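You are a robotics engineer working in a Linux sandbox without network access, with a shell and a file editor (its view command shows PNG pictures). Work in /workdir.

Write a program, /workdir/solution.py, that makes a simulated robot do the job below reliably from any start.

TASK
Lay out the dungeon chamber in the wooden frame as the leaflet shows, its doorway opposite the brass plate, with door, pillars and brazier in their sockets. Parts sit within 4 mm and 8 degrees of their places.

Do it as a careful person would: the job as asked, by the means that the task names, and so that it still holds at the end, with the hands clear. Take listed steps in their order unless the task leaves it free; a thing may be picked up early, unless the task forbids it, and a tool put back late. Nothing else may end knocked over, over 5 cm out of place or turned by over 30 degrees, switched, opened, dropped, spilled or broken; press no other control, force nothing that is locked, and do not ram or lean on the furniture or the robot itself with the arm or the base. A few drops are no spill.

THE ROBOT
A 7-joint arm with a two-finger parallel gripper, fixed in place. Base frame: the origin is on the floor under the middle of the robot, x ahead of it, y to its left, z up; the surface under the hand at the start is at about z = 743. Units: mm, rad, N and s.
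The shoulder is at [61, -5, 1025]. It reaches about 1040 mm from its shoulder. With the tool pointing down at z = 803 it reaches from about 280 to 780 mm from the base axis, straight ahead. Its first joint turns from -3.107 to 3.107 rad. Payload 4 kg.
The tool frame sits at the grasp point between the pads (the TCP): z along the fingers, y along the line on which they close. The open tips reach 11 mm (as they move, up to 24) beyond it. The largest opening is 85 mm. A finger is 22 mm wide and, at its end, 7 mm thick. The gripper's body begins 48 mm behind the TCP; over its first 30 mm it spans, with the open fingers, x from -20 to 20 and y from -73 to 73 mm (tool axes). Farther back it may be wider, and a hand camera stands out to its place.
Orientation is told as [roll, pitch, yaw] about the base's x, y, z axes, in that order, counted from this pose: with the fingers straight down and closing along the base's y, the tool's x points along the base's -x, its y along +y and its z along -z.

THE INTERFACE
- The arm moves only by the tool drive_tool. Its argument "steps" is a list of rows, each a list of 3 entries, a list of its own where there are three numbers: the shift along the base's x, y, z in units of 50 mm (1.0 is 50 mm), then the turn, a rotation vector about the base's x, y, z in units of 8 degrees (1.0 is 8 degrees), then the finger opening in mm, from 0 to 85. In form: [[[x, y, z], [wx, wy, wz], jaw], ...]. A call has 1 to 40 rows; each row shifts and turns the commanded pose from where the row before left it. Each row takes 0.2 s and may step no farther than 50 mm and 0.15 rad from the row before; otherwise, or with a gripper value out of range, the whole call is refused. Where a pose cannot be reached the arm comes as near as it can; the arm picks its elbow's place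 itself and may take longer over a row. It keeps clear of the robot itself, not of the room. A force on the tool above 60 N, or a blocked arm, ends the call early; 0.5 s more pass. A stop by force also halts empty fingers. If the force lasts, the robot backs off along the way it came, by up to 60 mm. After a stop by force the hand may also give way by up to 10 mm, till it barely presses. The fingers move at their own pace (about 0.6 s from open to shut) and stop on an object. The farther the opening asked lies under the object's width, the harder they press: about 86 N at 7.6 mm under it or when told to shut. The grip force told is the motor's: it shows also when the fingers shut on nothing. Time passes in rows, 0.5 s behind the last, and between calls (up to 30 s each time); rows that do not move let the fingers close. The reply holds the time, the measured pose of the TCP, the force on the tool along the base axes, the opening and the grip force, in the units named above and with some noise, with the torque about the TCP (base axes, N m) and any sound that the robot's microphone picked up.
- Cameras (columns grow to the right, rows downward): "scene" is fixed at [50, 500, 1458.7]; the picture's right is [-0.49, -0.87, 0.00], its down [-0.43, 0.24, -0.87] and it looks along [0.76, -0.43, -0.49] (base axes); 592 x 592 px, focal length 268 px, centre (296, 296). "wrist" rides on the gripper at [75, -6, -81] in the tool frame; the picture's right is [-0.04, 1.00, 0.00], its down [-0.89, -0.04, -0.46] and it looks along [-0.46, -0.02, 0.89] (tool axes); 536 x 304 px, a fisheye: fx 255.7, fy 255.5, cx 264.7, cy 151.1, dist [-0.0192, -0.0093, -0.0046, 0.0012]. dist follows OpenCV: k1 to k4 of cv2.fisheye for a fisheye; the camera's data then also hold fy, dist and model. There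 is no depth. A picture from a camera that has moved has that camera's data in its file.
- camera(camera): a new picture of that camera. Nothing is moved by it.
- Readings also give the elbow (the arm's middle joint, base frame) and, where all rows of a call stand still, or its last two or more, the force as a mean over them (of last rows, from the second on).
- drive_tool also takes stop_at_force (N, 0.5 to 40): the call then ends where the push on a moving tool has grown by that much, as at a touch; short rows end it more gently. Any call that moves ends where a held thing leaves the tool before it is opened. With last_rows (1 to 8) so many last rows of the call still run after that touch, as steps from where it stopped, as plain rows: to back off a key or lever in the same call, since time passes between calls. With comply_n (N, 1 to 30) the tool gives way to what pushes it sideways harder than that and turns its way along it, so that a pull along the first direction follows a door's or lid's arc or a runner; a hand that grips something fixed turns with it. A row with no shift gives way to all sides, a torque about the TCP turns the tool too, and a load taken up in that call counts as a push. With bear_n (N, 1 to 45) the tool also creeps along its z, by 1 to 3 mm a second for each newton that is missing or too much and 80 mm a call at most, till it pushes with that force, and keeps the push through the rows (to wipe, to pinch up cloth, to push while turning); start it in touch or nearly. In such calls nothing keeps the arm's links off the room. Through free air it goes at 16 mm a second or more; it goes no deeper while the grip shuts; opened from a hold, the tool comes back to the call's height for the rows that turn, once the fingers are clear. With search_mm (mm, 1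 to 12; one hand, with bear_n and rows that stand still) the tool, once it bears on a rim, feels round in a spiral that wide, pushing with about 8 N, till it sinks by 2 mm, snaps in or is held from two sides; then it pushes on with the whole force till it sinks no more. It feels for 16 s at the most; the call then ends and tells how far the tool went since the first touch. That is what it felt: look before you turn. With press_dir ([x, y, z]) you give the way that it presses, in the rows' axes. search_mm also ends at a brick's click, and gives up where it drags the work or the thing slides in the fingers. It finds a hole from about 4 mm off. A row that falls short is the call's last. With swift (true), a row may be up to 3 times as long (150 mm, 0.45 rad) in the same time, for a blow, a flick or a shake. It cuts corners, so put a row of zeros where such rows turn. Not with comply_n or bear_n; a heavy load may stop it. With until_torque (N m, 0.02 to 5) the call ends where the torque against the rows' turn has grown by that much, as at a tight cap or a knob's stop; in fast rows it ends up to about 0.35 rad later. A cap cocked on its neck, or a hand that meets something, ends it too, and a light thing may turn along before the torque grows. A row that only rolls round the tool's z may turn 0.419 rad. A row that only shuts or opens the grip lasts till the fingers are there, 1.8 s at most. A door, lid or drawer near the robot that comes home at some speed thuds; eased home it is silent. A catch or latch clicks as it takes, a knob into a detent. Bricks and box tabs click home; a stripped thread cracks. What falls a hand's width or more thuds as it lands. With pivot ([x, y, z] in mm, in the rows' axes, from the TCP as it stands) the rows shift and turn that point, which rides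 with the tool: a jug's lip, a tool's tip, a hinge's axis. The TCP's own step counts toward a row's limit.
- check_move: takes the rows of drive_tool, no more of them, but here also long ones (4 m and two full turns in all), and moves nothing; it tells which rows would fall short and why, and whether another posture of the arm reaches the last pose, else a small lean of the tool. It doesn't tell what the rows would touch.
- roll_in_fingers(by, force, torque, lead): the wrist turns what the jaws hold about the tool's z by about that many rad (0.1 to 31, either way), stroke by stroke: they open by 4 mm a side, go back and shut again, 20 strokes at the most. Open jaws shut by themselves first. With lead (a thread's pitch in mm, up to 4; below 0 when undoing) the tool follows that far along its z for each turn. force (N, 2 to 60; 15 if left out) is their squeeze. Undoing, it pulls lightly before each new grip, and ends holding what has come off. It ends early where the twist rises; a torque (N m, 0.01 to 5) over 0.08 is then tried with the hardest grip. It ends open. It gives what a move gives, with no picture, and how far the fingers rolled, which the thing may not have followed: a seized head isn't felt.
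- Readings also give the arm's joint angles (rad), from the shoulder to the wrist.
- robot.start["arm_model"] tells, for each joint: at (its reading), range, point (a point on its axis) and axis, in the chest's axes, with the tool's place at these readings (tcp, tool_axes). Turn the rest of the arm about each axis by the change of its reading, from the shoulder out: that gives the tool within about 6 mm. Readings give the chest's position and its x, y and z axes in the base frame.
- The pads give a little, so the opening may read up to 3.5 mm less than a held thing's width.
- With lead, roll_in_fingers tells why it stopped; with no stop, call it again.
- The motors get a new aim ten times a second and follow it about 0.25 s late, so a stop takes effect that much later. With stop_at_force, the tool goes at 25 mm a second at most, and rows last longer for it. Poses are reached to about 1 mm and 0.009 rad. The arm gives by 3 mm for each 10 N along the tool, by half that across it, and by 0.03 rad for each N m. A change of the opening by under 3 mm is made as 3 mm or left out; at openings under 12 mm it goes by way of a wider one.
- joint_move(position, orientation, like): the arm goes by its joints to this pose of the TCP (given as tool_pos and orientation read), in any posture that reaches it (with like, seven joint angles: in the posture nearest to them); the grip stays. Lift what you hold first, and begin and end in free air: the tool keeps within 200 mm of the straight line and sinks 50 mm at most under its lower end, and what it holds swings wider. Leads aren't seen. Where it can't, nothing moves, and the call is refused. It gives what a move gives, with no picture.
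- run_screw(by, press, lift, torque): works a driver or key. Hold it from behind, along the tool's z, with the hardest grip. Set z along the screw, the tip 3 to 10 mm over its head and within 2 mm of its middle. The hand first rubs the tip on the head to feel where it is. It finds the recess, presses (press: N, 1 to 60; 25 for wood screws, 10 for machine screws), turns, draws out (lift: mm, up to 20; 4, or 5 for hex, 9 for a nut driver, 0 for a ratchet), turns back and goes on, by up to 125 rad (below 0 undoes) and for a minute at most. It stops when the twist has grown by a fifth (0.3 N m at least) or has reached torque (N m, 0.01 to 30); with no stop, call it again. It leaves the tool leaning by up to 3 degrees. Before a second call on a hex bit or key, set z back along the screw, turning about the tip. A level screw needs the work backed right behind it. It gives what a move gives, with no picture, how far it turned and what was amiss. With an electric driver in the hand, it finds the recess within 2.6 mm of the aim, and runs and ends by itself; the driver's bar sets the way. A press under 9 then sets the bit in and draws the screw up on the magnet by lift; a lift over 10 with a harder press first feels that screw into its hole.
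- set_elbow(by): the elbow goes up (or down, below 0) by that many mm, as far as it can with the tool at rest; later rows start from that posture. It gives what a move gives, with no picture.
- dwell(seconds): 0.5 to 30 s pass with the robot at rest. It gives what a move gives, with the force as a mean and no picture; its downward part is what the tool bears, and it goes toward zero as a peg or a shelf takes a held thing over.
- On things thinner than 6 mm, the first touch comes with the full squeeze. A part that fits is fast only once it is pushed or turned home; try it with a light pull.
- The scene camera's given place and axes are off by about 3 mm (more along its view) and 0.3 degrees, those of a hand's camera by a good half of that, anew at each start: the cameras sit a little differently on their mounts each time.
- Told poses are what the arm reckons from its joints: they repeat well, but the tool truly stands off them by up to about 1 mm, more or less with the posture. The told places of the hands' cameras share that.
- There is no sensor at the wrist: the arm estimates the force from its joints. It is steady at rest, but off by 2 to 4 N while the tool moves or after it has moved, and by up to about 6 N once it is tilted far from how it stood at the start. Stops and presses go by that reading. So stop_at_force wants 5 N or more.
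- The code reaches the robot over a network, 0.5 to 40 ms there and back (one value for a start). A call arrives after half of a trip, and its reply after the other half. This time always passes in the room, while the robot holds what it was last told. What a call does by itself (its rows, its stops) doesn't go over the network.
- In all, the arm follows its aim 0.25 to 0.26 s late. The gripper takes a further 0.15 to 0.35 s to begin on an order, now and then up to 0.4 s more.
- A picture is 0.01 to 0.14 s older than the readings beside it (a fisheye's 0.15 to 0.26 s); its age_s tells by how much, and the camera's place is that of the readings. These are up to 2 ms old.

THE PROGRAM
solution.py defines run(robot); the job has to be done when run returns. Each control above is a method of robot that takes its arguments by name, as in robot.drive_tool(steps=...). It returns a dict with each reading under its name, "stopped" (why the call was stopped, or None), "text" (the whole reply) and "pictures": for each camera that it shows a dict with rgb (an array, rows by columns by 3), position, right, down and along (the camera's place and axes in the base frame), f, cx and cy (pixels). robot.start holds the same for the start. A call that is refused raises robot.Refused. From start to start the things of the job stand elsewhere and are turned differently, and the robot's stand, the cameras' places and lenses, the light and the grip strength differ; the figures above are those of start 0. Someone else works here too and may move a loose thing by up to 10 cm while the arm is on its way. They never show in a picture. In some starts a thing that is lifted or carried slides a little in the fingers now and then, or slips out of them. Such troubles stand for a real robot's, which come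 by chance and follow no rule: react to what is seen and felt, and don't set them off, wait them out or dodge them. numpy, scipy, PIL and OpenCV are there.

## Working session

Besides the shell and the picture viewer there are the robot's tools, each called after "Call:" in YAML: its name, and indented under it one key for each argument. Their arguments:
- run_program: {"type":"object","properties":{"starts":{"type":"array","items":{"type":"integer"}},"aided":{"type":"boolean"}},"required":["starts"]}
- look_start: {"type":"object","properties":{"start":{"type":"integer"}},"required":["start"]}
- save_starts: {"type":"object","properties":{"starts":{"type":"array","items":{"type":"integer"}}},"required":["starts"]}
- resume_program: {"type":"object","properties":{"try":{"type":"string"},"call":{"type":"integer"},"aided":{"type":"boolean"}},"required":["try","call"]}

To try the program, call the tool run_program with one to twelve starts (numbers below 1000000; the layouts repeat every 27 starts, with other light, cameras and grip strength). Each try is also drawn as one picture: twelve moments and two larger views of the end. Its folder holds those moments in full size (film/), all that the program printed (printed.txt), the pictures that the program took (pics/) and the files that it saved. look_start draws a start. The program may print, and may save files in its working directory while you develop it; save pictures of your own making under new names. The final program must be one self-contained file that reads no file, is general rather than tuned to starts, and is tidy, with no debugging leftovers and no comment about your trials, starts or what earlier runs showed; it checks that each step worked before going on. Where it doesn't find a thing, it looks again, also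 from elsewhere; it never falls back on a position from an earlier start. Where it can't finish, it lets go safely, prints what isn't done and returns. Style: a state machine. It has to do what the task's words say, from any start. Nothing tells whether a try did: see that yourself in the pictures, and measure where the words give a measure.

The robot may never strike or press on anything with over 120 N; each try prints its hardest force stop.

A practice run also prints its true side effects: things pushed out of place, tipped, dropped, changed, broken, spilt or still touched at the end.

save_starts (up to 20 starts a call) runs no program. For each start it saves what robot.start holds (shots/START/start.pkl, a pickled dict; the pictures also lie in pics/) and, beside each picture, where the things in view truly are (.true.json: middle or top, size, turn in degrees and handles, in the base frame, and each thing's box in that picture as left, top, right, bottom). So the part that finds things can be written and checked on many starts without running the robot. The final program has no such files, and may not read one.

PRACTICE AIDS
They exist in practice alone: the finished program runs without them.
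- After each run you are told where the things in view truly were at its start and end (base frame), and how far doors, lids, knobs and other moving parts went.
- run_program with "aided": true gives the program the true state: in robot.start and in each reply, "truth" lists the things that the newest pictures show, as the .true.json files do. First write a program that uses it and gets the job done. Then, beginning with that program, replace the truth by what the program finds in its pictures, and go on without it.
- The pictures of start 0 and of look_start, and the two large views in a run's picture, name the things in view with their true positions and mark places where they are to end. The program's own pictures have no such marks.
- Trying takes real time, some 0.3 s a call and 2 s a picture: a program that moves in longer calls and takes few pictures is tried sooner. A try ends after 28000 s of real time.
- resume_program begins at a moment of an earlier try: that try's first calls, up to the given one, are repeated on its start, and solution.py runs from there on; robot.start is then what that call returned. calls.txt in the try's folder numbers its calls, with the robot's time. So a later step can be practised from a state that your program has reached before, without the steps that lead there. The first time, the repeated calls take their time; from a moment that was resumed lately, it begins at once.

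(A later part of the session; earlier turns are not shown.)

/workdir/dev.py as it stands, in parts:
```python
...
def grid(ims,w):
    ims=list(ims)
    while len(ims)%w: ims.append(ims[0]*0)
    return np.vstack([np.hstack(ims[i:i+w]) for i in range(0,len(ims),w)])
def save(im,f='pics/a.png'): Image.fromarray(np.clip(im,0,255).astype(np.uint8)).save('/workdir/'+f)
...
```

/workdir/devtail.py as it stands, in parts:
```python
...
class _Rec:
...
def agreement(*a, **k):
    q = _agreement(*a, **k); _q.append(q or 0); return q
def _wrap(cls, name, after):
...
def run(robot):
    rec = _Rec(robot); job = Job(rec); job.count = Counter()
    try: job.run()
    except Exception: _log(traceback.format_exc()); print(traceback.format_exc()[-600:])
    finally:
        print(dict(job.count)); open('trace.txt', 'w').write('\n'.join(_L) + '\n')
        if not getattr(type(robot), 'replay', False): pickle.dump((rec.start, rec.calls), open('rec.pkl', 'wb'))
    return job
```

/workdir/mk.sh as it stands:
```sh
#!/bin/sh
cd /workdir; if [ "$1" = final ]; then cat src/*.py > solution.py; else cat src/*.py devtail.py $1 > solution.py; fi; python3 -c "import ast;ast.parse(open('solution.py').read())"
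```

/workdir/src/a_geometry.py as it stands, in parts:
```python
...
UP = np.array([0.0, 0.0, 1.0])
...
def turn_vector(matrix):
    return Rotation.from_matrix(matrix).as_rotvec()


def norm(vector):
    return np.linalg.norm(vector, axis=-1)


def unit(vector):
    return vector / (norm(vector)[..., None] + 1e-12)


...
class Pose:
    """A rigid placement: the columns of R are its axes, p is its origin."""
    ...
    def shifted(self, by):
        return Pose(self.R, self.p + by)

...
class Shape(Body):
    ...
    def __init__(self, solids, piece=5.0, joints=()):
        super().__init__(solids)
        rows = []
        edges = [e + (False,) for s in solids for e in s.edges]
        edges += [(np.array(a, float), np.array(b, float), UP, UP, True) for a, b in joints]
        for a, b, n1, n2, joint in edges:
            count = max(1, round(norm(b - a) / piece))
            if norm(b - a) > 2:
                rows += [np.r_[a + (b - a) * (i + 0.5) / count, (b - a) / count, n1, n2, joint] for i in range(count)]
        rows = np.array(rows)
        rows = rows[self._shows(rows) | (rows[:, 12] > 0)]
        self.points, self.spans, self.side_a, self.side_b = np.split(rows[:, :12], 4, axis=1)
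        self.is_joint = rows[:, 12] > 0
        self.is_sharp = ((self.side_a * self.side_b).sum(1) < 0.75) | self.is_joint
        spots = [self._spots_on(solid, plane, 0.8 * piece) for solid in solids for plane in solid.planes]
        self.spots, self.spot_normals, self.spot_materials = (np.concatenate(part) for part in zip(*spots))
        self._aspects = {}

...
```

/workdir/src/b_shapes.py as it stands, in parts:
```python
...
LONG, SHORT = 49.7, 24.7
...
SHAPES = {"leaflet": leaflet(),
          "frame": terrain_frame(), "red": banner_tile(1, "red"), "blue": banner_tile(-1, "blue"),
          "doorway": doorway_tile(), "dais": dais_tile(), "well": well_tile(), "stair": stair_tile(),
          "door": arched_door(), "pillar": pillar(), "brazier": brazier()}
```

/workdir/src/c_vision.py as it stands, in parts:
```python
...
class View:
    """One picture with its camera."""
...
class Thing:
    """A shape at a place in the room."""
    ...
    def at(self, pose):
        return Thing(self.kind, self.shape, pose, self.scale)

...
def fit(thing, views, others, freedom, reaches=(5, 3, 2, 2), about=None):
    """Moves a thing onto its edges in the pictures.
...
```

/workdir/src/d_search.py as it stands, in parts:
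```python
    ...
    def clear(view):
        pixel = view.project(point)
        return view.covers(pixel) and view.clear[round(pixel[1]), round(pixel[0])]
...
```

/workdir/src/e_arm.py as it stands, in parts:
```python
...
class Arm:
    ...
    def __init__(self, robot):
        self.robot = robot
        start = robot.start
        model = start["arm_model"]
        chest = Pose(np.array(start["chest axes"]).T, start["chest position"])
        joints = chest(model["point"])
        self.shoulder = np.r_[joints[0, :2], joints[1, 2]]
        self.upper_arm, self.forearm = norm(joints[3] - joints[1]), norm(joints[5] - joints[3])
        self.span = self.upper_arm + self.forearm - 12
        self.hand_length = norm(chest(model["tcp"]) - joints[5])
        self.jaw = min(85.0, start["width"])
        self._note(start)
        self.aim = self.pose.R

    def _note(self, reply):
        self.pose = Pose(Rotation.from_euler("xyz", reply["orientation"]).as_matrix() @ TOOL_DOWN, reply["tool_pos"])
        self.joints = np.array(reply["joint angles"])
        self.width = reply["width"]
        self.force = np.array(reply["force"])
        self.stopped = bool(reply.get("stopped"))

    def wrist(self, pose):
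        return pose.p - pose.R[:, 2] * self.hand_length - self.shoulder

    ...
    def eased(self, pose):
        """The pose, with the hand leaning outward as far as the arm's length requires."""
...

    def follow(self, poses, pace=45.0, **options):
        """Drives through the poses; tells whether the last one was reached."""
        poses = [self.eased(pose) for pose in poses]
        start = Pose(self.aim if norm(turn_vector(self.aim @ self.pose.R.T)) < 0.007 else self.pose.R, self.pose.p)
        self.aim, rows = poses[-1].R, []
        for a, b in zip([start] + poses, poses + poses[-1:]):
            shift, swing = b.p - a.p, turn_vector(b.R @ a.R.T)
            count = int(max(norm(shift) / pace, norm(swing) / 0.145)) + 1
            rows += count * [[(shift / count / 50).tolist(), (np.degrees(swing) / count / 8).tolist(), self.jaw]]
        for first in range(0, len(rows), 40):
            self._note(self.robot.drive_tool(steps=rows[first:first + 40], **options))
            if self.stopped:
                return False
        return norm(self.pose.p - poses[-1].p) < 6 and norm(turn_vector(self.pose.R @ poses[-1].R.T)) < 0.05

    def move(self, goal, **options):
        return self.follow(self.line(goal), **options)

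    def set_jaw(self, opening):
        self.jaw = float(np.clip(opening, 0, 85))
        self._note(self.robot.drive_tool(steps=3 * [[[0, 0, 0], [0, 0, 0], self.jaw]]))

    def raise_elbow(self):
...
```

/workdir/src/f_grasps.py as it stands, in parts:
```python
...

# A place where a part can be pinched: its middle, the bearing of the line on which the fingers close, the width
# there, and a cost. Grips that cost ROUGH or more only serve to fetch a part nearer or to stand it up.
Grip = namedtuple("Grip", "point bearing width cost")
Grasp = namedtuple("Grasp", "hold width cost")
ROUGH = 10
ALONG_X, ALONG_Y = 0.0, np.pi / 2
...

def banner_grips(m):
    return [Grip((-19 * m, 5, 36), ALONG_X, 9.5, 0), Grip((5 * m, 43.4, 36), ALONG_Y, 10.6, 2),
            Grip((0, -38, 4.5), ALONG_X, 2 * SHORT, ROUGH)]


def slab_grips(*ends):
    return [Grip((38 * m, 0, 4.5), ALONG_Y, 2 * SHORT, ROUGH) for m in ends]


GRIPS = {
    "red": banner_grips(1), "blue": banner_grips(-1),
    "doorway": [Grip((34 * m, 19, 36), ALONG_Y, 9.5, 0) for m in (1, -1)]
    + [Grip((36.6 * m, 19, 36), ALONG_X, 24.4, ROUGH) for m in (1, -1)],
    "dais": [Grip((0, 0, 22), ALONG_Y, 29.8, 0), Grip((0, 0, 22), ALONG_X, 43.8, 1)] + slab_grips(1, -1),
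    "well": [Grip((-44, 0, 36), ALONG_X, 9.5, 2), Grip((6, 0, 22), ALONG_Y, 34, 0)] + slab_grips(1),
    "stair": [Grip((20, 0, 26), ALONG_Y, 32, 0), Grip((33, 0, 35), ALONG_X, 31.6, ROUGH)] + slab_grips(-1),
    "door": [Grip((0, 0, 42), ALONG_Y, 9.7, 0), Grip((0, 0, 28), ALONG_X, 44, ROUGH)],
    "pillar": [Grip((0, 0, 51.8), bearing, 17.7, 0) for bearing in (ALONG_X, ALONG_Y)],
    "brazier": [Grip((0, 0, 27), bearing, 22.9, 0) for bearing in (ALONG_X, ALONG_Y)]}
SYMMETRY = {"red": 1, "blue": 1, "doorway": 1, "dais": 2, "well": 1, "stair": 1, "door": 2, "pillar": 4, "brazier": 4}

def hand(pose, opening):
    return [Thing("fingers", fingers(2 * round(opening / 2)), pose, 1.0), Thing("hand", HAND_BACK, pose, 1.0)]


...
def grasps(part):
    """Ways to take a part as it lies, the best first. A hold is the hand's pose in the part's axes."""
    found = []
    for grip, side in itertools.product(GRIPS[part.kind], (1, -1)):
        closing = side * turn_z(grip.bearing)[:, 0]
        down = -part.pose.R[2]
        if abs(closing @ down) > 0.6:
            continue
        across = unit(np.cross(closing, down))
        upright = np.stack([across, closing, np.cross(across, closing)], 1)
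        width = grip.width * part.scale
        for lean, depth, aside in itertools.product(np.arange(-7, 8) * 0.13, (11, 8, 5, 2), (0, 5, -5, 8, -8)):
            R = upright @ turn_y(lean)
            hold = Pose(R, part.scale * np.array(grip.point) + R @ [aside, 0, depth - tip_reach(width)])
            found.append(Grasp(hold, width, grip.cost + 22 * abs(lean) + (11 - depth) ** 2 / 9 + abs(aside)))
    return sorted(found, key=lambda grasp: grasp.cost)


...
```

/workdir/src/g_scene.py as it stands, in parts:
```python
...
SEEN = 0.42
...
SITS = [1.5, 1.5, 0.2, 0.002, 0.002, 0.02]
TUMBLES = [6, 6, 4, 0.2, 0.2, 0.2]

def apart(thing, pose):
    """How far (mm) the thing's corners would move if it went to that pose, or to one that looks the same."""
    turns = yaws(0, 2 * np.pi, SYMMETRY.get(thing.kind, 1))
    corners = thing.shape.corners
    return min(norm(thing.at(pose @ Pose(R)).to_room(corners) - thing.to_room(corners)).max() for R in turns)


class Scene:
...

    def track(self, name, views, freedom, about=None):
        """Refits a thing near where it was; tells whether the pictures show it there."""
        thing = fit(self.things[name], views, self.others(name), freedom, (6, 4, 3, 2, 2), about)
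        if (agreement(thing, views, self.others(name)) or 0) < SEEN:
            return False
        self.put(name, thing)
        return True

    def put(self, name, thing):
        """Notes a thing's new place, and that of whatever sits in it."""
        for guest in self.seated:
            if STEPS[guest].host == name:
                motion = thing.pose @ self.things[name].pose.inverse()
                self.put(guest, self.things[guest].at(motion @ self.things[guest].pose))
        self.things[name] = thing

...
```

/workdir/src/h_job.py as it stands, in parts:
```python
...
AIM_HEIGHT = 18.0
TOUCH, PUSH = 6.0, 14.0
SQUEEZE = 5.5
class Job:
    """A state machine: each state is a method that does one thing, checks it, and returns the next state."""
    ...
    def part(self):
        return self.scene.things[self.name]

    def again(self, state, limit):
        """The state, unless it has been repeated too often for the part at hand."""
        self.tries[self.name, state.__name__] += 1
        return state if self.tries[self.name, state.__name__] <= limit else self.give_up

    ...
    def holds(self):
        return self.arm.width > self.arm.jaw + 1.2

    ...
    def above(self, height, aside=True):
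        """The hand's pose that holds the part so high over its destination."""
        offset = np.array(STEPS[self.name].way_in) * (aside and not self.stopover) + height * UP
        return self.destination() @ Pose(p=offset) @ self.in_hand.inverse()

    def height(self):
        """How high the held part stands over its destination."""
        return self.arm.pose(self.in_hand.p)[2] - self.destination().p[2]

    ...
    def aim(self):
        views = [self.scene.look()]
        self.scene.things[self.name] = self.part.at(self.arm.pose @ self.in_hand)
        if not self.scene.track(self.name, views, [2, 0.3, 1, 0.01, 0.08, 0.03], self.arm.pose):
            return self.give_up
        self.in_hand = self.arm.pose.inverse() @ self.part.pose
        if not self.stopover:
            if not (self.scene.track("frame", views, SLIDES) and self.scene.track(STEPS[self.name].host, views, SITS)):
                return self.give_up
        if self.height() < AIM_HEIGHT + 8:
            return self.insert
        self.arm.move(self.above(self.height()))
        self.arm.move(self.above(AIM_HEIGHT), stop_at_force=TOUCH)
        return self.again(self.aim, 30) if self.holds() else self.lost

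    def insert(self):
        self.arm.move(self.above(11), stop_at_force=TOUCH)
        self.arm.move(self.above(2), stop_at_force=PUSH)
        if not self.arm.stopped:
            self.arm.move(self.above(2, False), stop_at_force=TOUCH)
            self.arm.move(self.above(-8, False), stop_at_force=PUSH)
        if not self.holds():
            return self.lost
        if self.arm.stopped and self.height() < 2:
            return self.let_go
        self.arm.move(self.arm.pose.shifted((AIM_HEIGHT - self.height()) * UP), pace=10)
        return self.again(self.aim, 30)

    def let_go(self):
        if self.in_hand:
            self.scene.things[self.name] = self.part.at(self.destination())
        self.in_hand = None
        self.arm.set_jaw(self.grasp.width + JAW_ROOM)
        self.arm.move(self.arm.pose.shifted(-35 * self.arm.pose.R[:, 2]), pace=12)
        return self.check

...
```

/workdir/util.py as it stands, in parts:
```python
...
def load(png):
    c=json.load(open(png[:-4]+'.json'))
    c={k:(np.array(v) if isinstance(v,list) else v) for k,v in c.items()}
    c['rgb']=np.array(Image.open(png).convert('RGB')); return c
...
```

```bash
cd /workdir; cat runs/011_start0/trace.txt | cut -c1-170 | head -150
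```

```text
SURVEY [None] call 0 t 0 cpu 1
FIND_FRAME [None] call 15 t 20 cpu 1
FEEL_MAT [None] call 21 t 36 cpu 4
     move 6.0 False stopped off [-0.8  0.5 28.2] F [-1.1  1.   2.9]
FIND_PARTS [None] call 25 t 47 cpu 5
     see red banner tile True q0.62  err [0.4 0.5 1. ] yaw 0.3 tilt 0/0
     see blue banner tile True q0.65  err [0.5 0.2 2.2] yaw -0.3 tilt 0/0
     see doorway tile True q0.59  err [ 0.3 -1.4  1.6] yaw -0.4 tilt 0/0
     see dais tile True q0.64  err [ 0.  -0.3  1. ] yaw -0.0 tilt 0/0
     see well tile True q0.61  err [-0.1 -0.3  1.8] yaw -0.3 tilt 0/0
     see stair tile True q0.70  err [ 1.3 -0.3  1.3] yaw -0.0 tilt 0/0
     see door True q0.57  err [-0.1 -0.7  0.4] yaw 0.7 tilt 0/0
     see brazier True q0.59  err [ 0.3  1.3 -0.1] yaw -0.1 tilt 0/0
     see left pillar True q0.62  err [ 0.8  1.5 -0.1] yaw 0.2 tilt 0/0
     see right pillar True q0.55  err [ 0.3 -1.2  0.1] yaw 1.4 tilt 0/0
NEXT_STEP [None] call 28 t 55 cpu 29
PLAN [red banner tile] call 28 t 55 cpu 29
     cost 0.0 width 8.9 hold [-17.9   4.7  47.3] stopover None q [-0.6  0.8  0.   1.6  0.   0.8 -1.7] tilt 0
APPROACH [red banner tile] call 28 t 55 cpu 29
     see red banner tile True q0.71 d [-1.4  0.4  0. ] [ 0.  -0.   0.2] err [-0.6  1.7  1. ] yaw 0.1 tilt 0/0
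TAKE [red banner tile] call 30 t 83 cpu 29
     move 6.0 True  off [ 0.4 -1.  -0. ] F [-1.5  2.8  3.1]
     see red banner tile True q0.71 d [ 1.3  0.  -0.1] [-0.   0.1  0.2] err [-0.1  0.5  1.1] yaw -0.1 tilt 0/0
     jaw 3.4 -> 9.3 65.5
CARRY [red banner tile] call 33 t 88 cpu 29
AIM [red banner tile] call 35 t 93 cpu 29
     see red banner tile True q0.60 d [-0.  -0.1 -0.3] [-0.1 -0.1  0.2] err [-0.2 -0.   1.8] yaw -0.1 tilt 0/0
     see frame True q0.77 d [-1.7  0.4  0.1] [0.  0.  0.1] err [-2.1 -1.  -0.3] yaw -0.6 tilt 0/0
     see frame True q0.77 d [-0.  0.  0.] [ 0.  0. -0.] err [-2.1 -1.  -0.3] yaw -0.6 tilt 0/0
     move 6.0 True  off [-0.7 -0.6 -0.8] F [-0.5  3.1  0.8]
AIM [red banner tile] call 38 t 97 cpu 29
     see red banner tile True q0.62 d [-0.   0.1 -0.1] [0.  0.1 0. ] err [-0.5  0.2  1.5] yaw -0.6 tilt 0/0
     see frame True q0.72 d [ 0.5  0.  -1. ] [-0.1  0.   0. ] err [-1.6 -1.   0.8] yaw -0.7 tilt 0/0
     see frame True q0.72 d [ 0.  -0.  -0.1] [-0.  0. -0.] err [-1.6 -1.   0.8] yaw -0.7 tilt 0/0
INSERT [red banner tile] call 39 t 97 cpu 29
     move 6.0 True  off [ 0.3 -0.4  0.8] F [-0.5  2.2  1.6]
     move 14.0 True  off [ 0.5  0.6 -0.4] F [-1.1  0.3  2.6]
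     move 6.0 True  off [-0.2 -0.1  0.2] F [-1.4  0.8  1.7]
     move 14.0 False stopped off [0.3 0.  8.4] F [-1.5  0.7  1.7]
     height 0.4 joints [ 0.3  0.9  0.1  1.2 -0.1  1.  -0.1]
LET_GO [red banner tile] call 43 t 101 cpu 29
CHECK [red banner tile] call 45 t 104 cpu 29
     see red banner tile True q0.55 d [ 0.5 -0.3  0. ] [ 0.5 -0.  -0. ] err [-0.3  0.6  1.1] yaw -0.6 tilt 0/0
NEXT_STEP [red banner tile] call 46 t 104 cpu 29
PLAN [blue banner tile] call 46 t 104 cpu 29
     cost 0.0 width 8.9 hold [17.9  4.7 47.3] stopover None q [0.5 0.8 0.  1.4 0.  0.9 0.3] tilt 0
APPROACH [blue banner tile] call 46 t 104 cpu 29
     see blue banner tile True q0.71 d [-0.4  0.   0.7] [-0.1  0.   0. ] err [0.1 0.2 1.5] yaw -0.3 tilt 0/0
TAKE [blue banner tile] call 49 t 108 cpu 29
     move 6.0 True  off [ 0.1  1.  -0.1] F [0.1 2.2 2.5]
     see blue banner tile True q0.71 d [-0.8 -0.2 -0.4] [ 0.1  0.1 -0.1] err [-0.7  0.5  1.9] yaw -0.2 tilt 0/0
     jaw 3.4 -> 9.3 64.8
CARRY [blue banner tile] call 52 t 113 cpu 29
AIM [blue banner tile] call 54 t 117 cpu 29
     see blue banner tile True q0.63 d [0.4 0.3 0.9] [-0.2 -0.   0.1] err [-0.5  0.2  0.9] yaw -0.6 tilt 0/0
     see frame True q0.77 d [ 1.  -1.5  0.3] [-0.  0. -0.] err [-0.6  0.5  0.6] yaw -0.6 tilt 0/0
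     see frame True q0.77 d [-0. -0.  0.] [-0.  0. -0.] err [-0.6  0.5  0.6] yaw -0.6 tilt 0/0
     move 6.0 True  off [-0.3 -0.1  0.1] F [0.7 2.8 2.8]
AIM [blue banner tile] call 57 t 121 cpu 29
     see blue banner tile True q0.62 d [0.3 0.  0.1] [-0.1 -0.1 -0.1] err [-0.4 -0.1  1.2] yaw 0.5 tilt 0/0
     see frame True q0.78 d [ 0.2  0.4 -0.3] [ 0.  0. -0.] err [-0.4  0.1  0.8] yaw -0.6 tilt 0/0
     see frame True q0.78 d [ 0. -0. -0.] [-0.  0. -0.] err [-0.4  0.1  0.9] yaw -0.6 tilt 0/0
INSERT [blue banner tile] call 58 t 121 cpu 29
     move 6.0 True  off [-0.2  0.2 -0.2] F [-0.9  1.   2.6]
     move 14.0 True  off [-0.1  0.2  0. ] F [-1.   1.5  1.3]
     move 6.0 True  off [0.1 0.4 0.5] F [-1.1  1.1  0.9]
     move 14.0 False stopped off [0.  0.2 7.8] F [-0.6  1.9  2.8]
     height -0.2 joints [-0.   0.9  0.1  1.3 -0.1  1.   0.2]
LET_GO [blue banner tile] call 62 t 125 cpu 29
CHECK [blue banner tile] call 64 t 128 cpu 29
     see blue banner tile True q0.67 d [-0.2  0.   0.9] [-0.4  0.1 -0.1] err [0.1 0.2 0.6] yaw -0.5 tilt 0/0
NEXT_STEP [blue banner tile] call 65 t 128 cpu 29
PLAN [doorway tile] call 65 t 128 cpu 29
     cost 0.0 width 8.9 hold [31.9 17.9 47.3] stopover None q [ 0.3  1.2  0.   0.6  0.   1.3 -1.1] tilt 0
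APPROACH [doorway tile] call 65 t 128 cpu 29
     see doorway tile True q0.80 d [-0.5  0.4  0.4] [ 0.  -0.  -0.2] err [-0.2 -1.   1.3] yaw -0.2 tilt 0/0
TAKE [doorway tile] call 68 t 132 cpu 30
     move 6.0 True  off [0.4 0.2 0.1] F [0.2 1.8 3.5]
     see doorway tile True q0.71 d [-0.9 -0.9 -0.1] [0. 0. 0.] err [0.4 0.  1.4] yaw -0.2 tilt 0/0
     jaw 3.4 -> 9.3 64.2
CARRY [doorway tile] call 71 t 137 cpu 30
AIM [doorway tile] call 73 t 141 cpu 30
     see doorway tile True q0.79 d [-0.2 -0.3  0.2] [ 0.3 -0.1  0.1] err [-0.1  0.7  2.1] yaw 0.2 tilt 1/0
     see frame True q0.73 d [0.4 0.5 0.5] [ 0.1 -0.1 -0.1] err [-0.9 -0.2  0.4] yaw -0.5 tilt 0/0
     see frame True q0.74 d [-0.  0.  0.] [ 0. -0.  0.] err [-0.9 -0.2  0.4] yaw -0.5 tilt 0/0
     move 6.0 True  off [-0.2 -0.8 -0.2] F [-1.3  1.6  1.8]
AIM [doorway tile] call 76 t 145 cpu 30
     see doorway tile True q0.75 d [-0.7 -0.1  0. ] [ 0.2 -0.1 -0. ] err [-0.   1.   1.7] yaw -0.3 tilt 0/0
     see frame True q0.67 d [-0.9 -0.1 -0.5] [-0.1 -0.   0. ] err [-0.8  0.7  0.8] yaw -0.5 tilt 0/0
     see frame True q0.67 d [-0. -0. -0.] [-0. -0.  0.] err [-0.8  0.7  0.9] yaw -0.5 tilt 0/0
INSERT [doorway tile] call 77 t 145 cpu 30
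     move 6.0 True  off [ 0.2 -0.2 -0.1] F [-0.5  1.9  2.9]
     move 14.0 True  off [-0.1  1.   0. ] F [-1.5  1.3  2.6]
     move 6.0 True  off [-0.  -0.5 -0.4] F [-1.4  2.3  2. ]
     move 14.0 False  off [ 0.3 -0.6  8.3] F [-4.9  1.2 13.7]
     move  False  off [ 0.   0.7 -7.6] F [-2.7  1.6  1.3]
     height 10.4 joints [ 0.2  1.   0.5  1.1 -0.4  1.1 -1.3]
AIM [doorway tile] call 82 t 151 cpu 30
     see doorway tile True q0.68 d [-0.   0.1  0.3] [-0.  0.  0.] err [0.1 1.3 1.3] yaw -0.6 tilt 0/1
     see frame True q0.64 d [ 0.3 -0.1 -0.1] [-0. -0.  0.] err [-0.7  0.4  1. ] yaw -0.6 tilt 0/0
     see frame True q0.64 d [-0. -0. -0.] [-0. -0.  0.] err [-0.7  0.5  1. ] yaw -0.6 tilt 0/0
INSERT [doorway tile] call 83 t 151 cpu 30
     move 6.0 True  off [ 0.2  0.2 -0.3] F [-1.1  2.9  0.7]
     move 14.0 True  off [-0.5 -0.1  0. ] F [-1.1  2.3  2. ]
     move 6.0 True  off [ 0.4 -0.4  0.3] F [-1.2  2.5  2.1]
     move 14.0 False  off [ 0.1 -0.6  8. ] F [-5.5  1.7 13.9]
     move  False  off [ 0.   0.9 -8.5] F [0.  2.1 0.7]
     height 9.6 joints [ 0.2  1.   0.5  1.1 -0.4  1.1 -1.3]
AIM [doorway tile] call 88 t 156 cpu 30
     see doorway tile True q0.64 d [-0.3  0.   0.2] [-0.  -0.1  0. ] err [0.1 1.3 0.7] yaw -0.6 tilt 0/1
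     see frame True q0.66 d [-0.2  0.2  0.4] [ 0. -0.  0.] err [-0.9  0.7  0.6] yaw -0.6 tilt 0/0
     see frame True q0.66 d [-0.  0.  0.] [-0. -0. -0.] err [-0.9  0.7  0.6] yaw -0.6 tilt 0/0
INSERT [doorway tile] call 89 t 156 cpu 30
     move 6.0 True  off [ 0.  -0.2  0.6] F [-0.3  3.1  0.3]
     move 14.0 True  off [-0.3  0.2 -0.5] F [-1.9  1.8  1.2]
     move 6.0 True  off [ 0.5 -0.  -0.1] F [-1.   1.6  0.7]
     move 14.0 False  off [ 0.4 -0.   8. ] F [-2.9  1.3 12.9]
     move  False  off [-0.4  0.3 -7.6] F [1.9 2.6 3.6]
     height 10.4 joints [ 0.2  1.   0.5  1.1 -0.4  1.1 -1.3]
AIM [doorway tile] call 94 t 161 cpu 30
     see doorway tile True q0.63 d [ 0.2 -0.   0.2] [ 0.  0. -0.] err [-0.1  1.1  1.1] yaw -0.6 tilt 0/0
     see frame True q0.64 d [ 0.1 -0.3 -0.1] [-0.  0. -0.] err [-0.6  0.6  0.7] yaw -0.6 tilt 0/0
     see frame True q0.64 d [ 0. -0. -0.] [-0.  0.  0.] err [-0.6  0.6  0.7] yaw -0.6 tilt 0/0
INSERT [doorway tile] call 95 t 161 cpu 30
     move 6.0 True  off [-0.6 -0.5 -0.2] F [0.4 2.  2.6]
     move 14.0 True  off [ 0.3  0.2 -0.4] F [-1.4  1.5  0.8]
     move 6.0 True  off [0.1 0.1 0.6] F [0.6 1.7 1. ]
     move 14.0 False  off [0.1 0.  7.8] F [-3.2  1.9 13.1]
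     move  False  off [-0.6  0.  -8.4] F [0.4 1.5 1.1]
     height 9.6 joints [ 0.2  1.   0.5  1.1 -0.4  1.1 -1.3]
AIM [doorway tile] call 100 t 167 cpu 30
     see doorway tile True q0.66 d [-0.2 -0.1 -0. ] [-0.  -0.1  0. ] err [-0.2  1.2  0.6] yaw -0.6 tilt 0/0
     see frame True q0.65 d [-0.1  0.2  0.2] [ 0. -0.  0.] err [-0.8  0.7  0.5] yaw -0.6 tilt 0/0
     see frame True q0.66 d [-0.  0.  0.] [-0.  0. -0.] err [-0.8  0.7  0.5] yaw -0.6 tilt 0/0
INSERT [doorway tile] call 101 t 167 cpu 30
     move 6.0 True  off [-0.  -0.1  0.8] F [1.  0.7 1.2]
     move 14.0 True  off [ 0.1 -0.3 -0.3] F [-1.2  1.5  1.8]
     move 6.0 True  off [ 0.2 -0.3 -0.3] F [-1.6  1.5  1.8]
     move 14.0 False  off [ 0.2 -0.2  7.9] F [-3.3  0.7 11.8]
     move  False  off [-0.6  0.9 -8.1] F [-2.   1.   1.8]
     height 10.0 joints [ 0.2  1.   0.4  1.1 -0.4  1.1 -1.3]
AIM [doorway tile] call 106 t 172 cpu 30
     see doorway tile True q0.68 d [ 0.2 -0.1 -0.3] [ 0.1  0.1 -0. ] err [0.6 0.7 1. ] yaw -0.6 tilt 0/0
     see frame True q0.64 d [ 0.2 -0.  -0.2] [-0.1 -0.   0. ] err [-0.8  0.6  0.7] yaw -0.6 tilt 0/0
     see frame True q0.64 d [-0. -0. -0.] [-0. -0.  0.] err [-0.7  0.6  0.7] yaw -0.6 tilt 0/0
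INSERT [doorway tile] call 107 t 172 cpu 30
     move 6.0 True  off [ 0.4 -0.6  1.2] F [-0.7  1.1  1.7]
     move 14.0 True  off [-0.6  0.3 -0.5] F [0.9 0.8 1.4]
     move 6.0 True  off [-0.1 -0.1 -0.4] F [-0.5  2.2  1. ]
     move 14.0 False stopped off [ 0.6 -0.2  8.2] F [-0.6  2.5  2.8]
```

```bash
cd /workdir && sed -n '150,$p' runs/011_start0/trace.txt | grep -v "see frame" | cut -c1-150; python3 -c "
import pickle
s,c=pickle.load(open('runs/011_start0/rec.pkl','rb'))
for i in (80,81,41): print(c[i][1],{k:v for k,v in c[i][2].items() if k in('stopped','text')})"
cat > replay.py <<'E'
"""replay a recorded run offline with the current code: R=replay('011_start0', upto)"""
from dev import *
exec(compile(open('/workdir/devtail.py').read(),'devtail','exec'))
class End(BaseException): pass
class Fake:
    replay=True
    class Refused(Exception): pass
    def __init__(s,run,upto): s.start,s.calls=pickle.load(open(f'/workdir/runs/{run}/rec.pkl','rb')); s.i=0; s.upto=upto or len(s.calls)
    def __getattr__(s,n):
        def call(**k):
            if s.i>=s.upto or s.calls[s.i][0]!=n: print('replay ends at',s.i,n); raise End()
            s.i+=1; return s.calls[s.i-1][2]
        return call
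def replay(run,upto=None):
    rec=_Rec(Fake(run,upto)); job=Job(rec); job.count=Counter()
    try: job.run()
    except End: pass
    return job
E
cat >> devtail.py <<'E'
_snaps = []
def _look(s):
    v = yield
    _snaps.append(dict(call=len(s.arm.robot.calls), pose=(s.arm.pose.R, s.arm.pose.p), width=s.arm.width, mount=(s.mount.R, s.mount.p), cast=s.cast, table=s.table, scale=s.scale, seated=list(s.seated),
                       things={n: (t.kind, t.pose.R.copy(), t.pose.p.copy(), t.scale) for n, t in s.things.items()}))
_wrap(Scene, 'look', _look)
E
sed -i "s/pickle.dump((rec.start, rec.calls), open('rec.pkl', 'wb'))/pickle.dump((rec.start, rec.calls), open('rec.pkl', 'wb')); pickle.dump(_snaps, open('snaps.pkl', 'wb'))/" devtail.py
cat >> dev.py <<'E'
_recs={}
def snap(run,call):
    """view + believed things at the first picture taken at or after that call"""
    if run not in _recs: _recs.clear(); _recs[run]=pickle.load(open(f'/workdir/runs/{run}/rec.pkl','rb'))[1],pickle.load(open(f'/workdir/runs/{run}/snaps.pkl','rb'))
    C,S=_recs[run]; s=[s for s in S if s['call']>call][0]; r=C[s['call']-1][2]
    v=View(r['pictures']['wrist'],Pose(*S[-1]['mount']),hand(Pose(*s['pose']),s['width'])[:1])
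    if S[-1]['cast'] is not None: v.cast=S[-1]['cast']
    v.truth=r.get('truth'); v.snap=s; v.hand=Pose(*s['pose']); v.things={n:Thing(k,SHAPES[k],Pose(R,p),sc) for n,(k,R,p,sc) in s['things'].items()}
    return v
E
python3 - <<'E'
from dev import *
import glob
F=sorted(glob.glob('runs/011_start0/pics/*wrist.png'))[-4:]
save(grid([np.array(Image.open(f))[...,:3] for f in F],2))
E
```

```text
     move 14.0 False stopped off [ 0.6 -0.2  8.2] F [-0.6  2.5  2.8]
     height 0.2 joints [ 0.2  1.   0.4  1.1 -0.4  1.1 -1.3]
LET_GO [doorway tile] call 111 t 177 cpu 30
CHECK [doorway tile] call 113 t 180 cpu 30
     see doorway tile True q0.69 d [-0.1 -1.   0.4] [ 0.7 -0.1  0.1] err [0.8 1.  0.6] yaw -0.7 tilt 1/0
NEXT_STEP [doorway tile] call 114 t 180 cpu 30
PLAN [dais tile] call 114 t 180 cpu 30
     cost 0.0 width 28.0 hold [-0.   0.  33.5] stopover None q [-0.6  1.1  0.   0.8  0.   1.2 -1.1] tilt 0
APPROACH [dais tile] call 114 t 180 cpu 31
     see dais tile True q0.77 d [-0.  -0.1 -0.1] [0.  0.1 0.1] err [ 0.  -0.2  1. ] yaw -0.1 tilt 0/0
TAKE [dais tile] call 117 t 183 cpu 31
     move 6.0 True  off [ 0.4 -0.3 -0.3] F [-1.3  2.2  1.8]
     see dais tile True q0.76 d [-0.4  0.2 -0.6] [ 0.   0.1 -0.2] err [-0.4 -0.2  1.6] yaw 0.1 tilt 0/0
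     jaw 22.5 -> 28.1 49.6
CARRY [dais tile] call 120 t 189 cpu 31
AIM [dais tile] call 122 t 195 cpu 31
     see dais tile True q0.71 d [-0.9  0.1  2. ] [-0.3 -1.6  0.3] err [ 0.4 -0.5  1.3] yaw 0.1 tilt 2/0
     move 6.0 True  off [-0.2 -0.1 -0. ] F [-1.7  0.7  0.7]
AIM [dais tile] call 125 t 199 cpu 31
     see dais tile True q0.72 d [-0.1 -0.1  0.2] [ 0.2  1.3 -0. ] err [ 0.2 -0.6  1.2] yaw 0.1 tilt 1/1
INSERT [dais tile] call 126 t 199 cpu 31
     move 6.0 True  off [ 0.5  0.4 -0.6] F [0.3 0.9 1.6]
     move 14.0 True  off [-0.1 -0.5  0.8] F [-1.4  2.   2. ]
     move 6.0 True  off [-0.   0.5 -0.7] F [-1.1  3.3  1.1]
     move 14.0 False stopped off [-0.3  0.5  8.5] F [0.7 2.1 1.5]
     height 0.5 joints [-0.1  0.9 -0.3  1.4  0.2  0.9  1.3]
LET_GO [dais tile] call 130 t 203 cpu 31
CHECK [dais tile] call 132 t 206 cpu 31
     see dais tile True q0.72 d [ 0.9  0.4 -0.6] [-1.4  0.4 -0.1] err [ 0.2 -0.7  1.3] yaw 0.3 tilt 1/0
NEXT_STEP [dais tile] call 133 t 206 cpu 31
PLAN [well tile] call 133 t 206 cpu 31
     cost 0.0 width 32.0 hold [ 5.6  0.  33.1] stopover None q [ 0.3  0.9  0.   1.5 -0.   0.8 -0.3] tilt 0
APPROACH [well tile] call 133 t 206 cpu 31
     see well tile True q0.81 d [-0.1  0.1  0.7] [-0.   0.  -0.5] err [-0.2 -0.2  1.1] yaw 0.2 tilt 0/0
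TAKE [well tile] call 136 t 211 cpu 31
     move 6.0 True  off [-0.4  0.   0.5] F [-2.3  0.4  3.2]
     see well tile True q0.84 d [-0.4 -0.3 -0.1] [ 0.  -0.   0.1] err [-0.4  0.3  1.2] yaw 0.1 tilt 0/0
     jaw 26.5 -> 31.6 42.6
CARRY [well tile] call 139 t 217 cpu 31
AIM [well tile] call 141 t 221 cpu 31
     see well tile True q0.79 d [ 0.  -0.5  0.3] [ 0.3 -0.1  0.5] err [0.6 0.8 1.1] yaw -0.2 tilt 0/0
     move 6.0 True  off [ 0.1 -0.5  0.1] F [-2.   1.2  0.4]
AIM [well tile] call 144 t 225 cpu 31
     see well tile True q0.77 d [-0.   0.5  0.1] [-0.2 -0.1 -0. ] err [0.2 0.6 0.7] yaw -0.1 tilt 1/1
INSERT [well tile] call 145 t 225 cpu 31
     move 6.0 True  off [-0.6 -0.2  0.3] F [-0.4  1.6  0.9]
     move 14.0 True  off [ 0.3 -0.3 -0.3] F [-2.6  2.   1.7]
     move 6.0 True  off [ 0.3 -0.2 -0.2] F [-3.5 -1.1  2.4]
     move 14.0 False stopped off [ 0.7 -0.1  7.7] F [-1.4  0.4  1.6]
     height -0.3 joints [ 0.5  0.8  0.5  1.6 -0.5  0.8 -1.3]
LET_GO [well tile] call 149 t 230 cpu 31
CHECK [well tile] call 151 t 233 cpu 31
     see well tile True q0.83 d [ 0.5 -0.6  0.9] [-0.3 -0.1 -0.1] err [-0.2  0.5  0.4] yaw -0.6 tilt 0/0
NEXT_STEP [well tile] call 152 t 233 cpu 31
PLAN [stair tile] call 152 t 233 cpu 31
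     cost 5.7 width 30.1 hold [15.6  0.  36.6] stopover None q [-0.4  1.2  0.   0.7  0.2  1.1 -0.7] tilt 0
APPROACH [stair tile] call 152 t 233 cpu 31
     see stair tile True q0.77 d [-1.1 -0.4  0. ] [0.  0.1 0.2] err [0.2 0.2 1. ] yaw -0.2 tilt 0/0
TAKE [stair tile] call 155 t 237 cpu 31
     move 6.0 True  off [ 0.3 -0.8 -0.3] F [-2.7  1.2  2.6]
     see stair tile True q0.65 d [-0.3  0.6  0. ] [ 0.1  0.  -0.2] err [-0.2 -0.4  0.9] yaw 0.0 tilt 0/0
     jaw 24.6 -> 29.6 49.7
CARRY [stair tile] call 158 t 243 cpu 32
AIM [stair tile] call 160 t 248 cpu 32
     see stair tile False q0.41 d [0. 0. 0.] [0. 0. 0.] err [0.1 0.6 7.6] yaw 0.2 tilt 0/4
GIVE_UP [stair tile] call 161 t 248 cpu 32
{'steps': [[[9.295293945569938e-05, 0.009554762417947131, -0.19203528003161863], [0.0, 0.0, 0.0], 3.427642295678613], [[0.0, 0.0, 0.0], [0.0, 0.0, 0.0], 3.427642295678613]], 'stop_at_force': 14.0} {'stopped': None, 'text': "clock: 149.5\ntool_pos: [680.4, 15.4, 802.9]\norientation: [0.007, 0.003, 1.581]\nforce: [-4.9, 1.2, 13.7]\nmoment: [-0.21, 0.0, 0.09]\nwidth: 9.3\ngrip_force: 63.6\njoint angles: [0.225, 0.995, 0.452, 1.114, -0.412, 1.124, -1.339]\nelbow: [407.2, 72.9, 1251.9]\njoints allow a turn about the tool's z of: [1.92, -5.061]\nchest position: [-0.4, -0.1, 1024.8]\nchest axes: [[1.0, 0.0, 0.0003], [0.0, 1.0, 0.0], [-0.0003, 0.0, 1.0]]"}
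{'steps': [[[0.0, 0.0, 0.17623974362858463], [0.010672851291379721, -0.004872709357120668, -0.001082075647768003], 3.427642295678613], [[0.0, 0.0, 0.17623974362858463], [0.010672851291379721, -0.004872709357120668, -0.001082075647768003], 3.427642295678613], [[0.0, 0.0, 0.0], [0.0, 0.0, 0.0], 3.427642295678613]]} {'stopped': None, 'text': "clock: 150.6\ntool_pos: [680.4, 16.1, 812.9]\norientation: [0.01, 0.005, 1.581]\nforce: [-2.7, 1.6, 1.3]\nmoment: [-0.31, -0.38, -0.04]\nwidth: 9.3\ngrip_force: 63.6\njoint angles: [0.227, 0.983, 0.456, 1.101, -0.407, 1.15, -1.346]\nelbow: [404.0, 73.0, 1256.1]\njoints allow a turn about the tool's z of: [1.92, -5.061]\nchest position: [-0.1, -0.1, 1024.8]\nchest axes: [[1.0, 0.0, 0.0], [0.0, 1.0, 0.0], [0.0, 0.0, 1.0]]"}
{'steps': [[[0.040197479792639115, 0.03750440769634793, 0.007861255588368294], [7.765026077791787e-19, -7.765026077791787e-19, 3.975602355430046e-16], 3.427642295678613], [[0.0, 0.0, 0.0], [0.0, 0.0, 0.0], 3.427642295678613]], 'stop_at_force': 6.0} {'stopped': None, 'text': "clock: 99.9\ntool_pos: [641.4, 136.1, 803.9]\norientation: [-0.002, 0.0, -3.131]\nforce: [-1.4, 0.8, 1.7]\nmoment: [-0.2, -0.07, 0.04]\nwidth: 9.3\ngrip_force: 65.5\njoint angles: [0.302, 0.909, 0.15, 1.236, -0.143, 1.005, -0.122]\nelbow: [379.0, 93.9, 1282.1]\njoints allow a turn about the tool's z of: [3.491, -3.84]\nchest position: [-0.1, -0.1, 1024.8]\nchest axes: [[1.0, 0.0, 0.0], [0.0, 1.0, 0.0], [0.0, 0.0, 1.0]]"}
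```

View /workdir/pics/a.png

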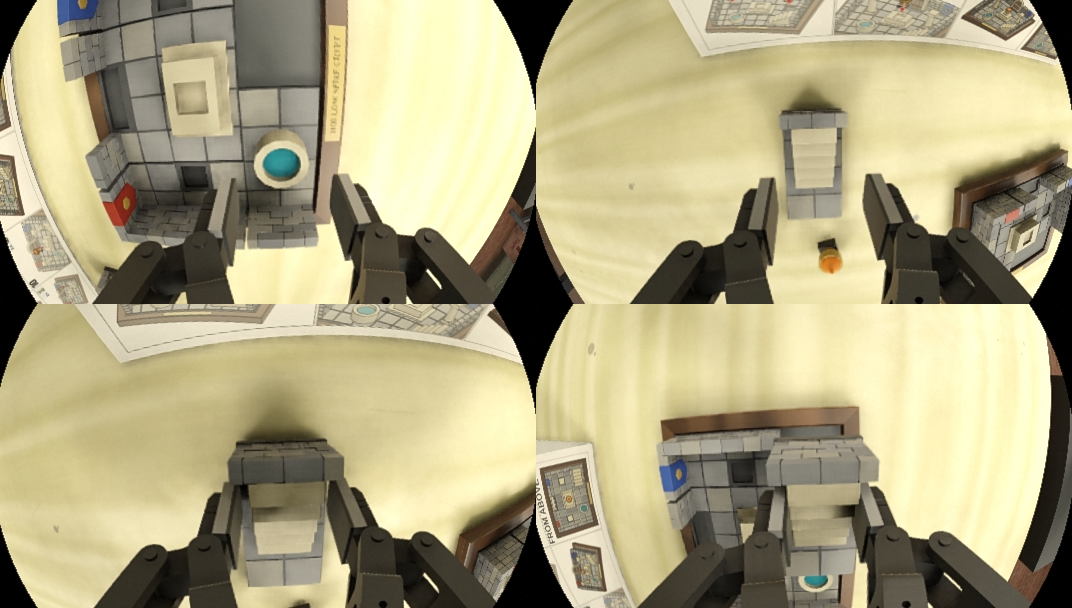

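```bash
cd /workdir && cat > ed.py <<'E'
def sub(f,*pairs):
    p='/workdir/src/'+f if '/' not in f else f; s=open(p).read()
    for a,b in zip(pairs[::2],pairs[1::2]):
        assert s.count(a)==1,(f,s.count(a),a); s=s.replace(a,b)
    open(p,'w').write(s)
def between(f,a,b,new):
    p='/workdir/src/'+f; s=open(p).read(); assert s.count(a)==1,(f,s.count(a),a); i=s.index(a); j=s.index(b,i+1) if b else len(s)
    open(p,'w').write(s[:i]+new+s[j:])
E
python3 - <<'E'
from ed import *
between('e_arm.py','    def follow','    def move','''    def follow(self, poses, pace=45.0, **options):
        """Drives through the poses, making up for what the last move missed; tells whether the last one was reached."""
        poses = [self.eased(pose) for pose in poses]
        rows = []
        for a, b in zip([self.aim] + poses, poses + poses[-1:]):
            shift, swing = b.p - a.p, turn_vector(b.R @ a.R.T)
            count = int(max(norm(shift) / pace, norm(swing) / 0.145)) + 1
            rows += count * [[(shift / count / 50).tolist(), (np.degrees(swing) / count / 8).tolist(), self.jaw]]
        for first in range(0, len(rows), 40):
            reply = self.robot.drive_tool(steps=rows[first:first + 40], **options)
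            self._note(reply)
            if self.stopped or "out of reach" in reply["text"]:
                self.aim = self.pose
                return False
        self.aim = poses[-1]
        if norm(self.pose.p - self.aim.p) > 2.8:
            return False
        too_small_to_mend = norm(turn_vector(self.aim.R @ self.pose.R.T)) < 0.007
        self.aim = Pose(self.aim.R if too_small_to_mend else self.pose.R, self.pose.p)
        return True

''')
sub('e_arm.py',"self.aim = self.pose.R\n","self.aim = self.pose\n",
"""        self.aim = poses[-1]
        if norm(self.pose.p - self.aim.p) > 2.8:
            return False
""","""        self.aim = poses[-1]
        if norm(self.pose.p - self.aim.p) > 2 and norm(self.force - force_before) > 6:
            self.stopped = True
            return False
""","        rows = []\n","        rows, force_before = [], self.free_force\n")
sub('e_arm.py',"rows, force_before = [], self.free_force","rows = []","norm(self.force - force_before) > 6","unit(self.pose.p - self.aim.p) @ self.force > 7")
sub('f_grasps.py',"(11, 8, 5, 2)","(20, 16, 12, 8, 5, 2)","(11 - depth) ** 2 / 9","abs(grip.depth - depth) / 3",'"point bearing width cost"','"point bearing width depth cost"',
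"for lean, depth, aside in itertools.product(np.arange(-7, 8) * 0.13, (20, 16, 12, 8, 5, 2), (0, 5, -5, 8, -8)):",
"depths = np.linspace(2, grip.depth * part.scale, 4)\n        for lean, depth, aside in itertools.product(np.arange(-7, 8) * 0.13, depths, (0, 5, -5, 8, -8)):",
"abs(grip.depth - depth) / 3","8 * (1 - depth / depths[-1])")
between('f_grasps.py','def banner_grips','SYMMETRY','''def banner_grips(m):
    return [Grip((-19 * m, 5, 34), ALONG_X, 9.8, 20, 0), Grip((5 * m, 43.4, 34), ALONG_Y, 10.6, 20, 2),
            Grip((0, -38, 4.5), ALONG_X, 2 * SHORT, 12, ROUGH)]


def slab_grips(*ends):
    return [Grip((38 * m, 0, 4.5), ALONG_Y, 2 * SHORT, 12, ROUGH) for m in ends]


GRIPS = {
    "red": banner_grips(1), "blue": banner_grips(-1),
    "doorway": [Grip((34 * m, 19, 34), ALONG_Y, 9.8, 20, 0) for m in (1, -1)]
    + [Grip((36.6 * m, 19, 34), ALONG_X, 24.4, 18, ROUGH) for m in (1, -1)],
    "dais": [Grip((0, 0, 22), ALONG_Y, 29.8, 8, 0), Grip((0, 0, 22), ALONG_X, 43.8, 8, 1)] + slab_grips(1, -1),
    "well": [Grip((-44, 0, 34), ALONG_X, 9.8, 20, 0), Grip((6, 0, 22), ALONG_Y, 34, 10.5, 2)] + slab_grips(1),
    "stair": [Grip((20, 0, 28), ALONG_Y, 32, 15, 0), Grip((33, 0, 35), ALONG_X, 31.6, 3, ROUGH)] + slab_grips(-1),
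    "door": [Grip((0, 0, 44), ALONG_Y, 9.7, 20, 0), Grip((0, 0, 28), ALONG_X, 44, 16, ROUGH)],
    "pillar": [Grip((0, 0, 51.8), bearing, 17.7, 19, 0) for bearing in (ALONG_X, ALONG_Y)],
    "brazier": [Grip((0, 0, 27), bearing, 22.9, 17, 0) for bearing in (ALONG_X, ALONG_Y)]}
''')
sub('f_grasps.py',"""the width
# there, and a cost. Grips that cost ROUGH or more only serve to fetch a part nearer or to stand it up.""","""the width there,
# how far the tips should go past it, and a cost. Grips that cost ROUGH only serve to fetch a part or stand it up.""")
between('g_scene.py','    def track','    def put','''    def track(self, name, views, freedom, about=None, shifts=((0, 0, 0),)):
        """Refits a thing near where it was, or shifted from there; tells whether the pictures show it."""
        last, others = self.things[name], self.others(name)
        fits = [fit(last.at(last.pose.shifted(shift)), views, others, freedom, (6, 4, 3, 2, 2), about) for shift in shifts]
        scores = [agreement(thing, views, others) or 0 for thing in fits]
        best = 0 if scores[0] > max(scores) - 0.04 else np.argmax(scores)
        if scores[best] >= SEEN:
            self.put(name, fits[best])
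        return scores[best] >= SEEN

''')
sub('h_job.py',"[2, 0.3, 1, 0.01, 0.08, 0.03], self.arm.pose)","IN_FINGERS, self.arm.pose, np.outer(range(0, -22, -3), UP))")
sub('g_scene.py',"TUMBLES =","IN_FINGERS = [2, 0.3, 1, 0.01, 0.08, 0.03]\nTUMBLES =")
between('h_job.py','    def insert','    def let_go','''    def insert(self):
        if (self.arm.move(self.above(11), stop_at_force=TOUCH)
                and self.arm.move(self.above(2), pace=2, stop_at_force=PUSH)):
            self.arm.move(self.above(2, False), pace=2, stop_at_force=TOUCH)
            self.arm.move(self.above(-12, False), pace=2, stop_at_force=PUSH)
        if not self.holds():
            return self.lost
        if self.arm.stopped and self.height() < 2:
            return self.let_go
        self.arm.move(self.arm.pose.shifted((AIM_HEIGHT - self.height()) * UP), pace=10)
        return self.again(self.aim, 12)

''')
sub('h_job.py',"TOUCH, PUSH = 6.0, 14.0","TOUCH, PUSH = 6.0, 12.0","self.again(self.aim, 30)","self.again(self.aim, 12)")
E
./mk.sh
```

```text
(no output)
```

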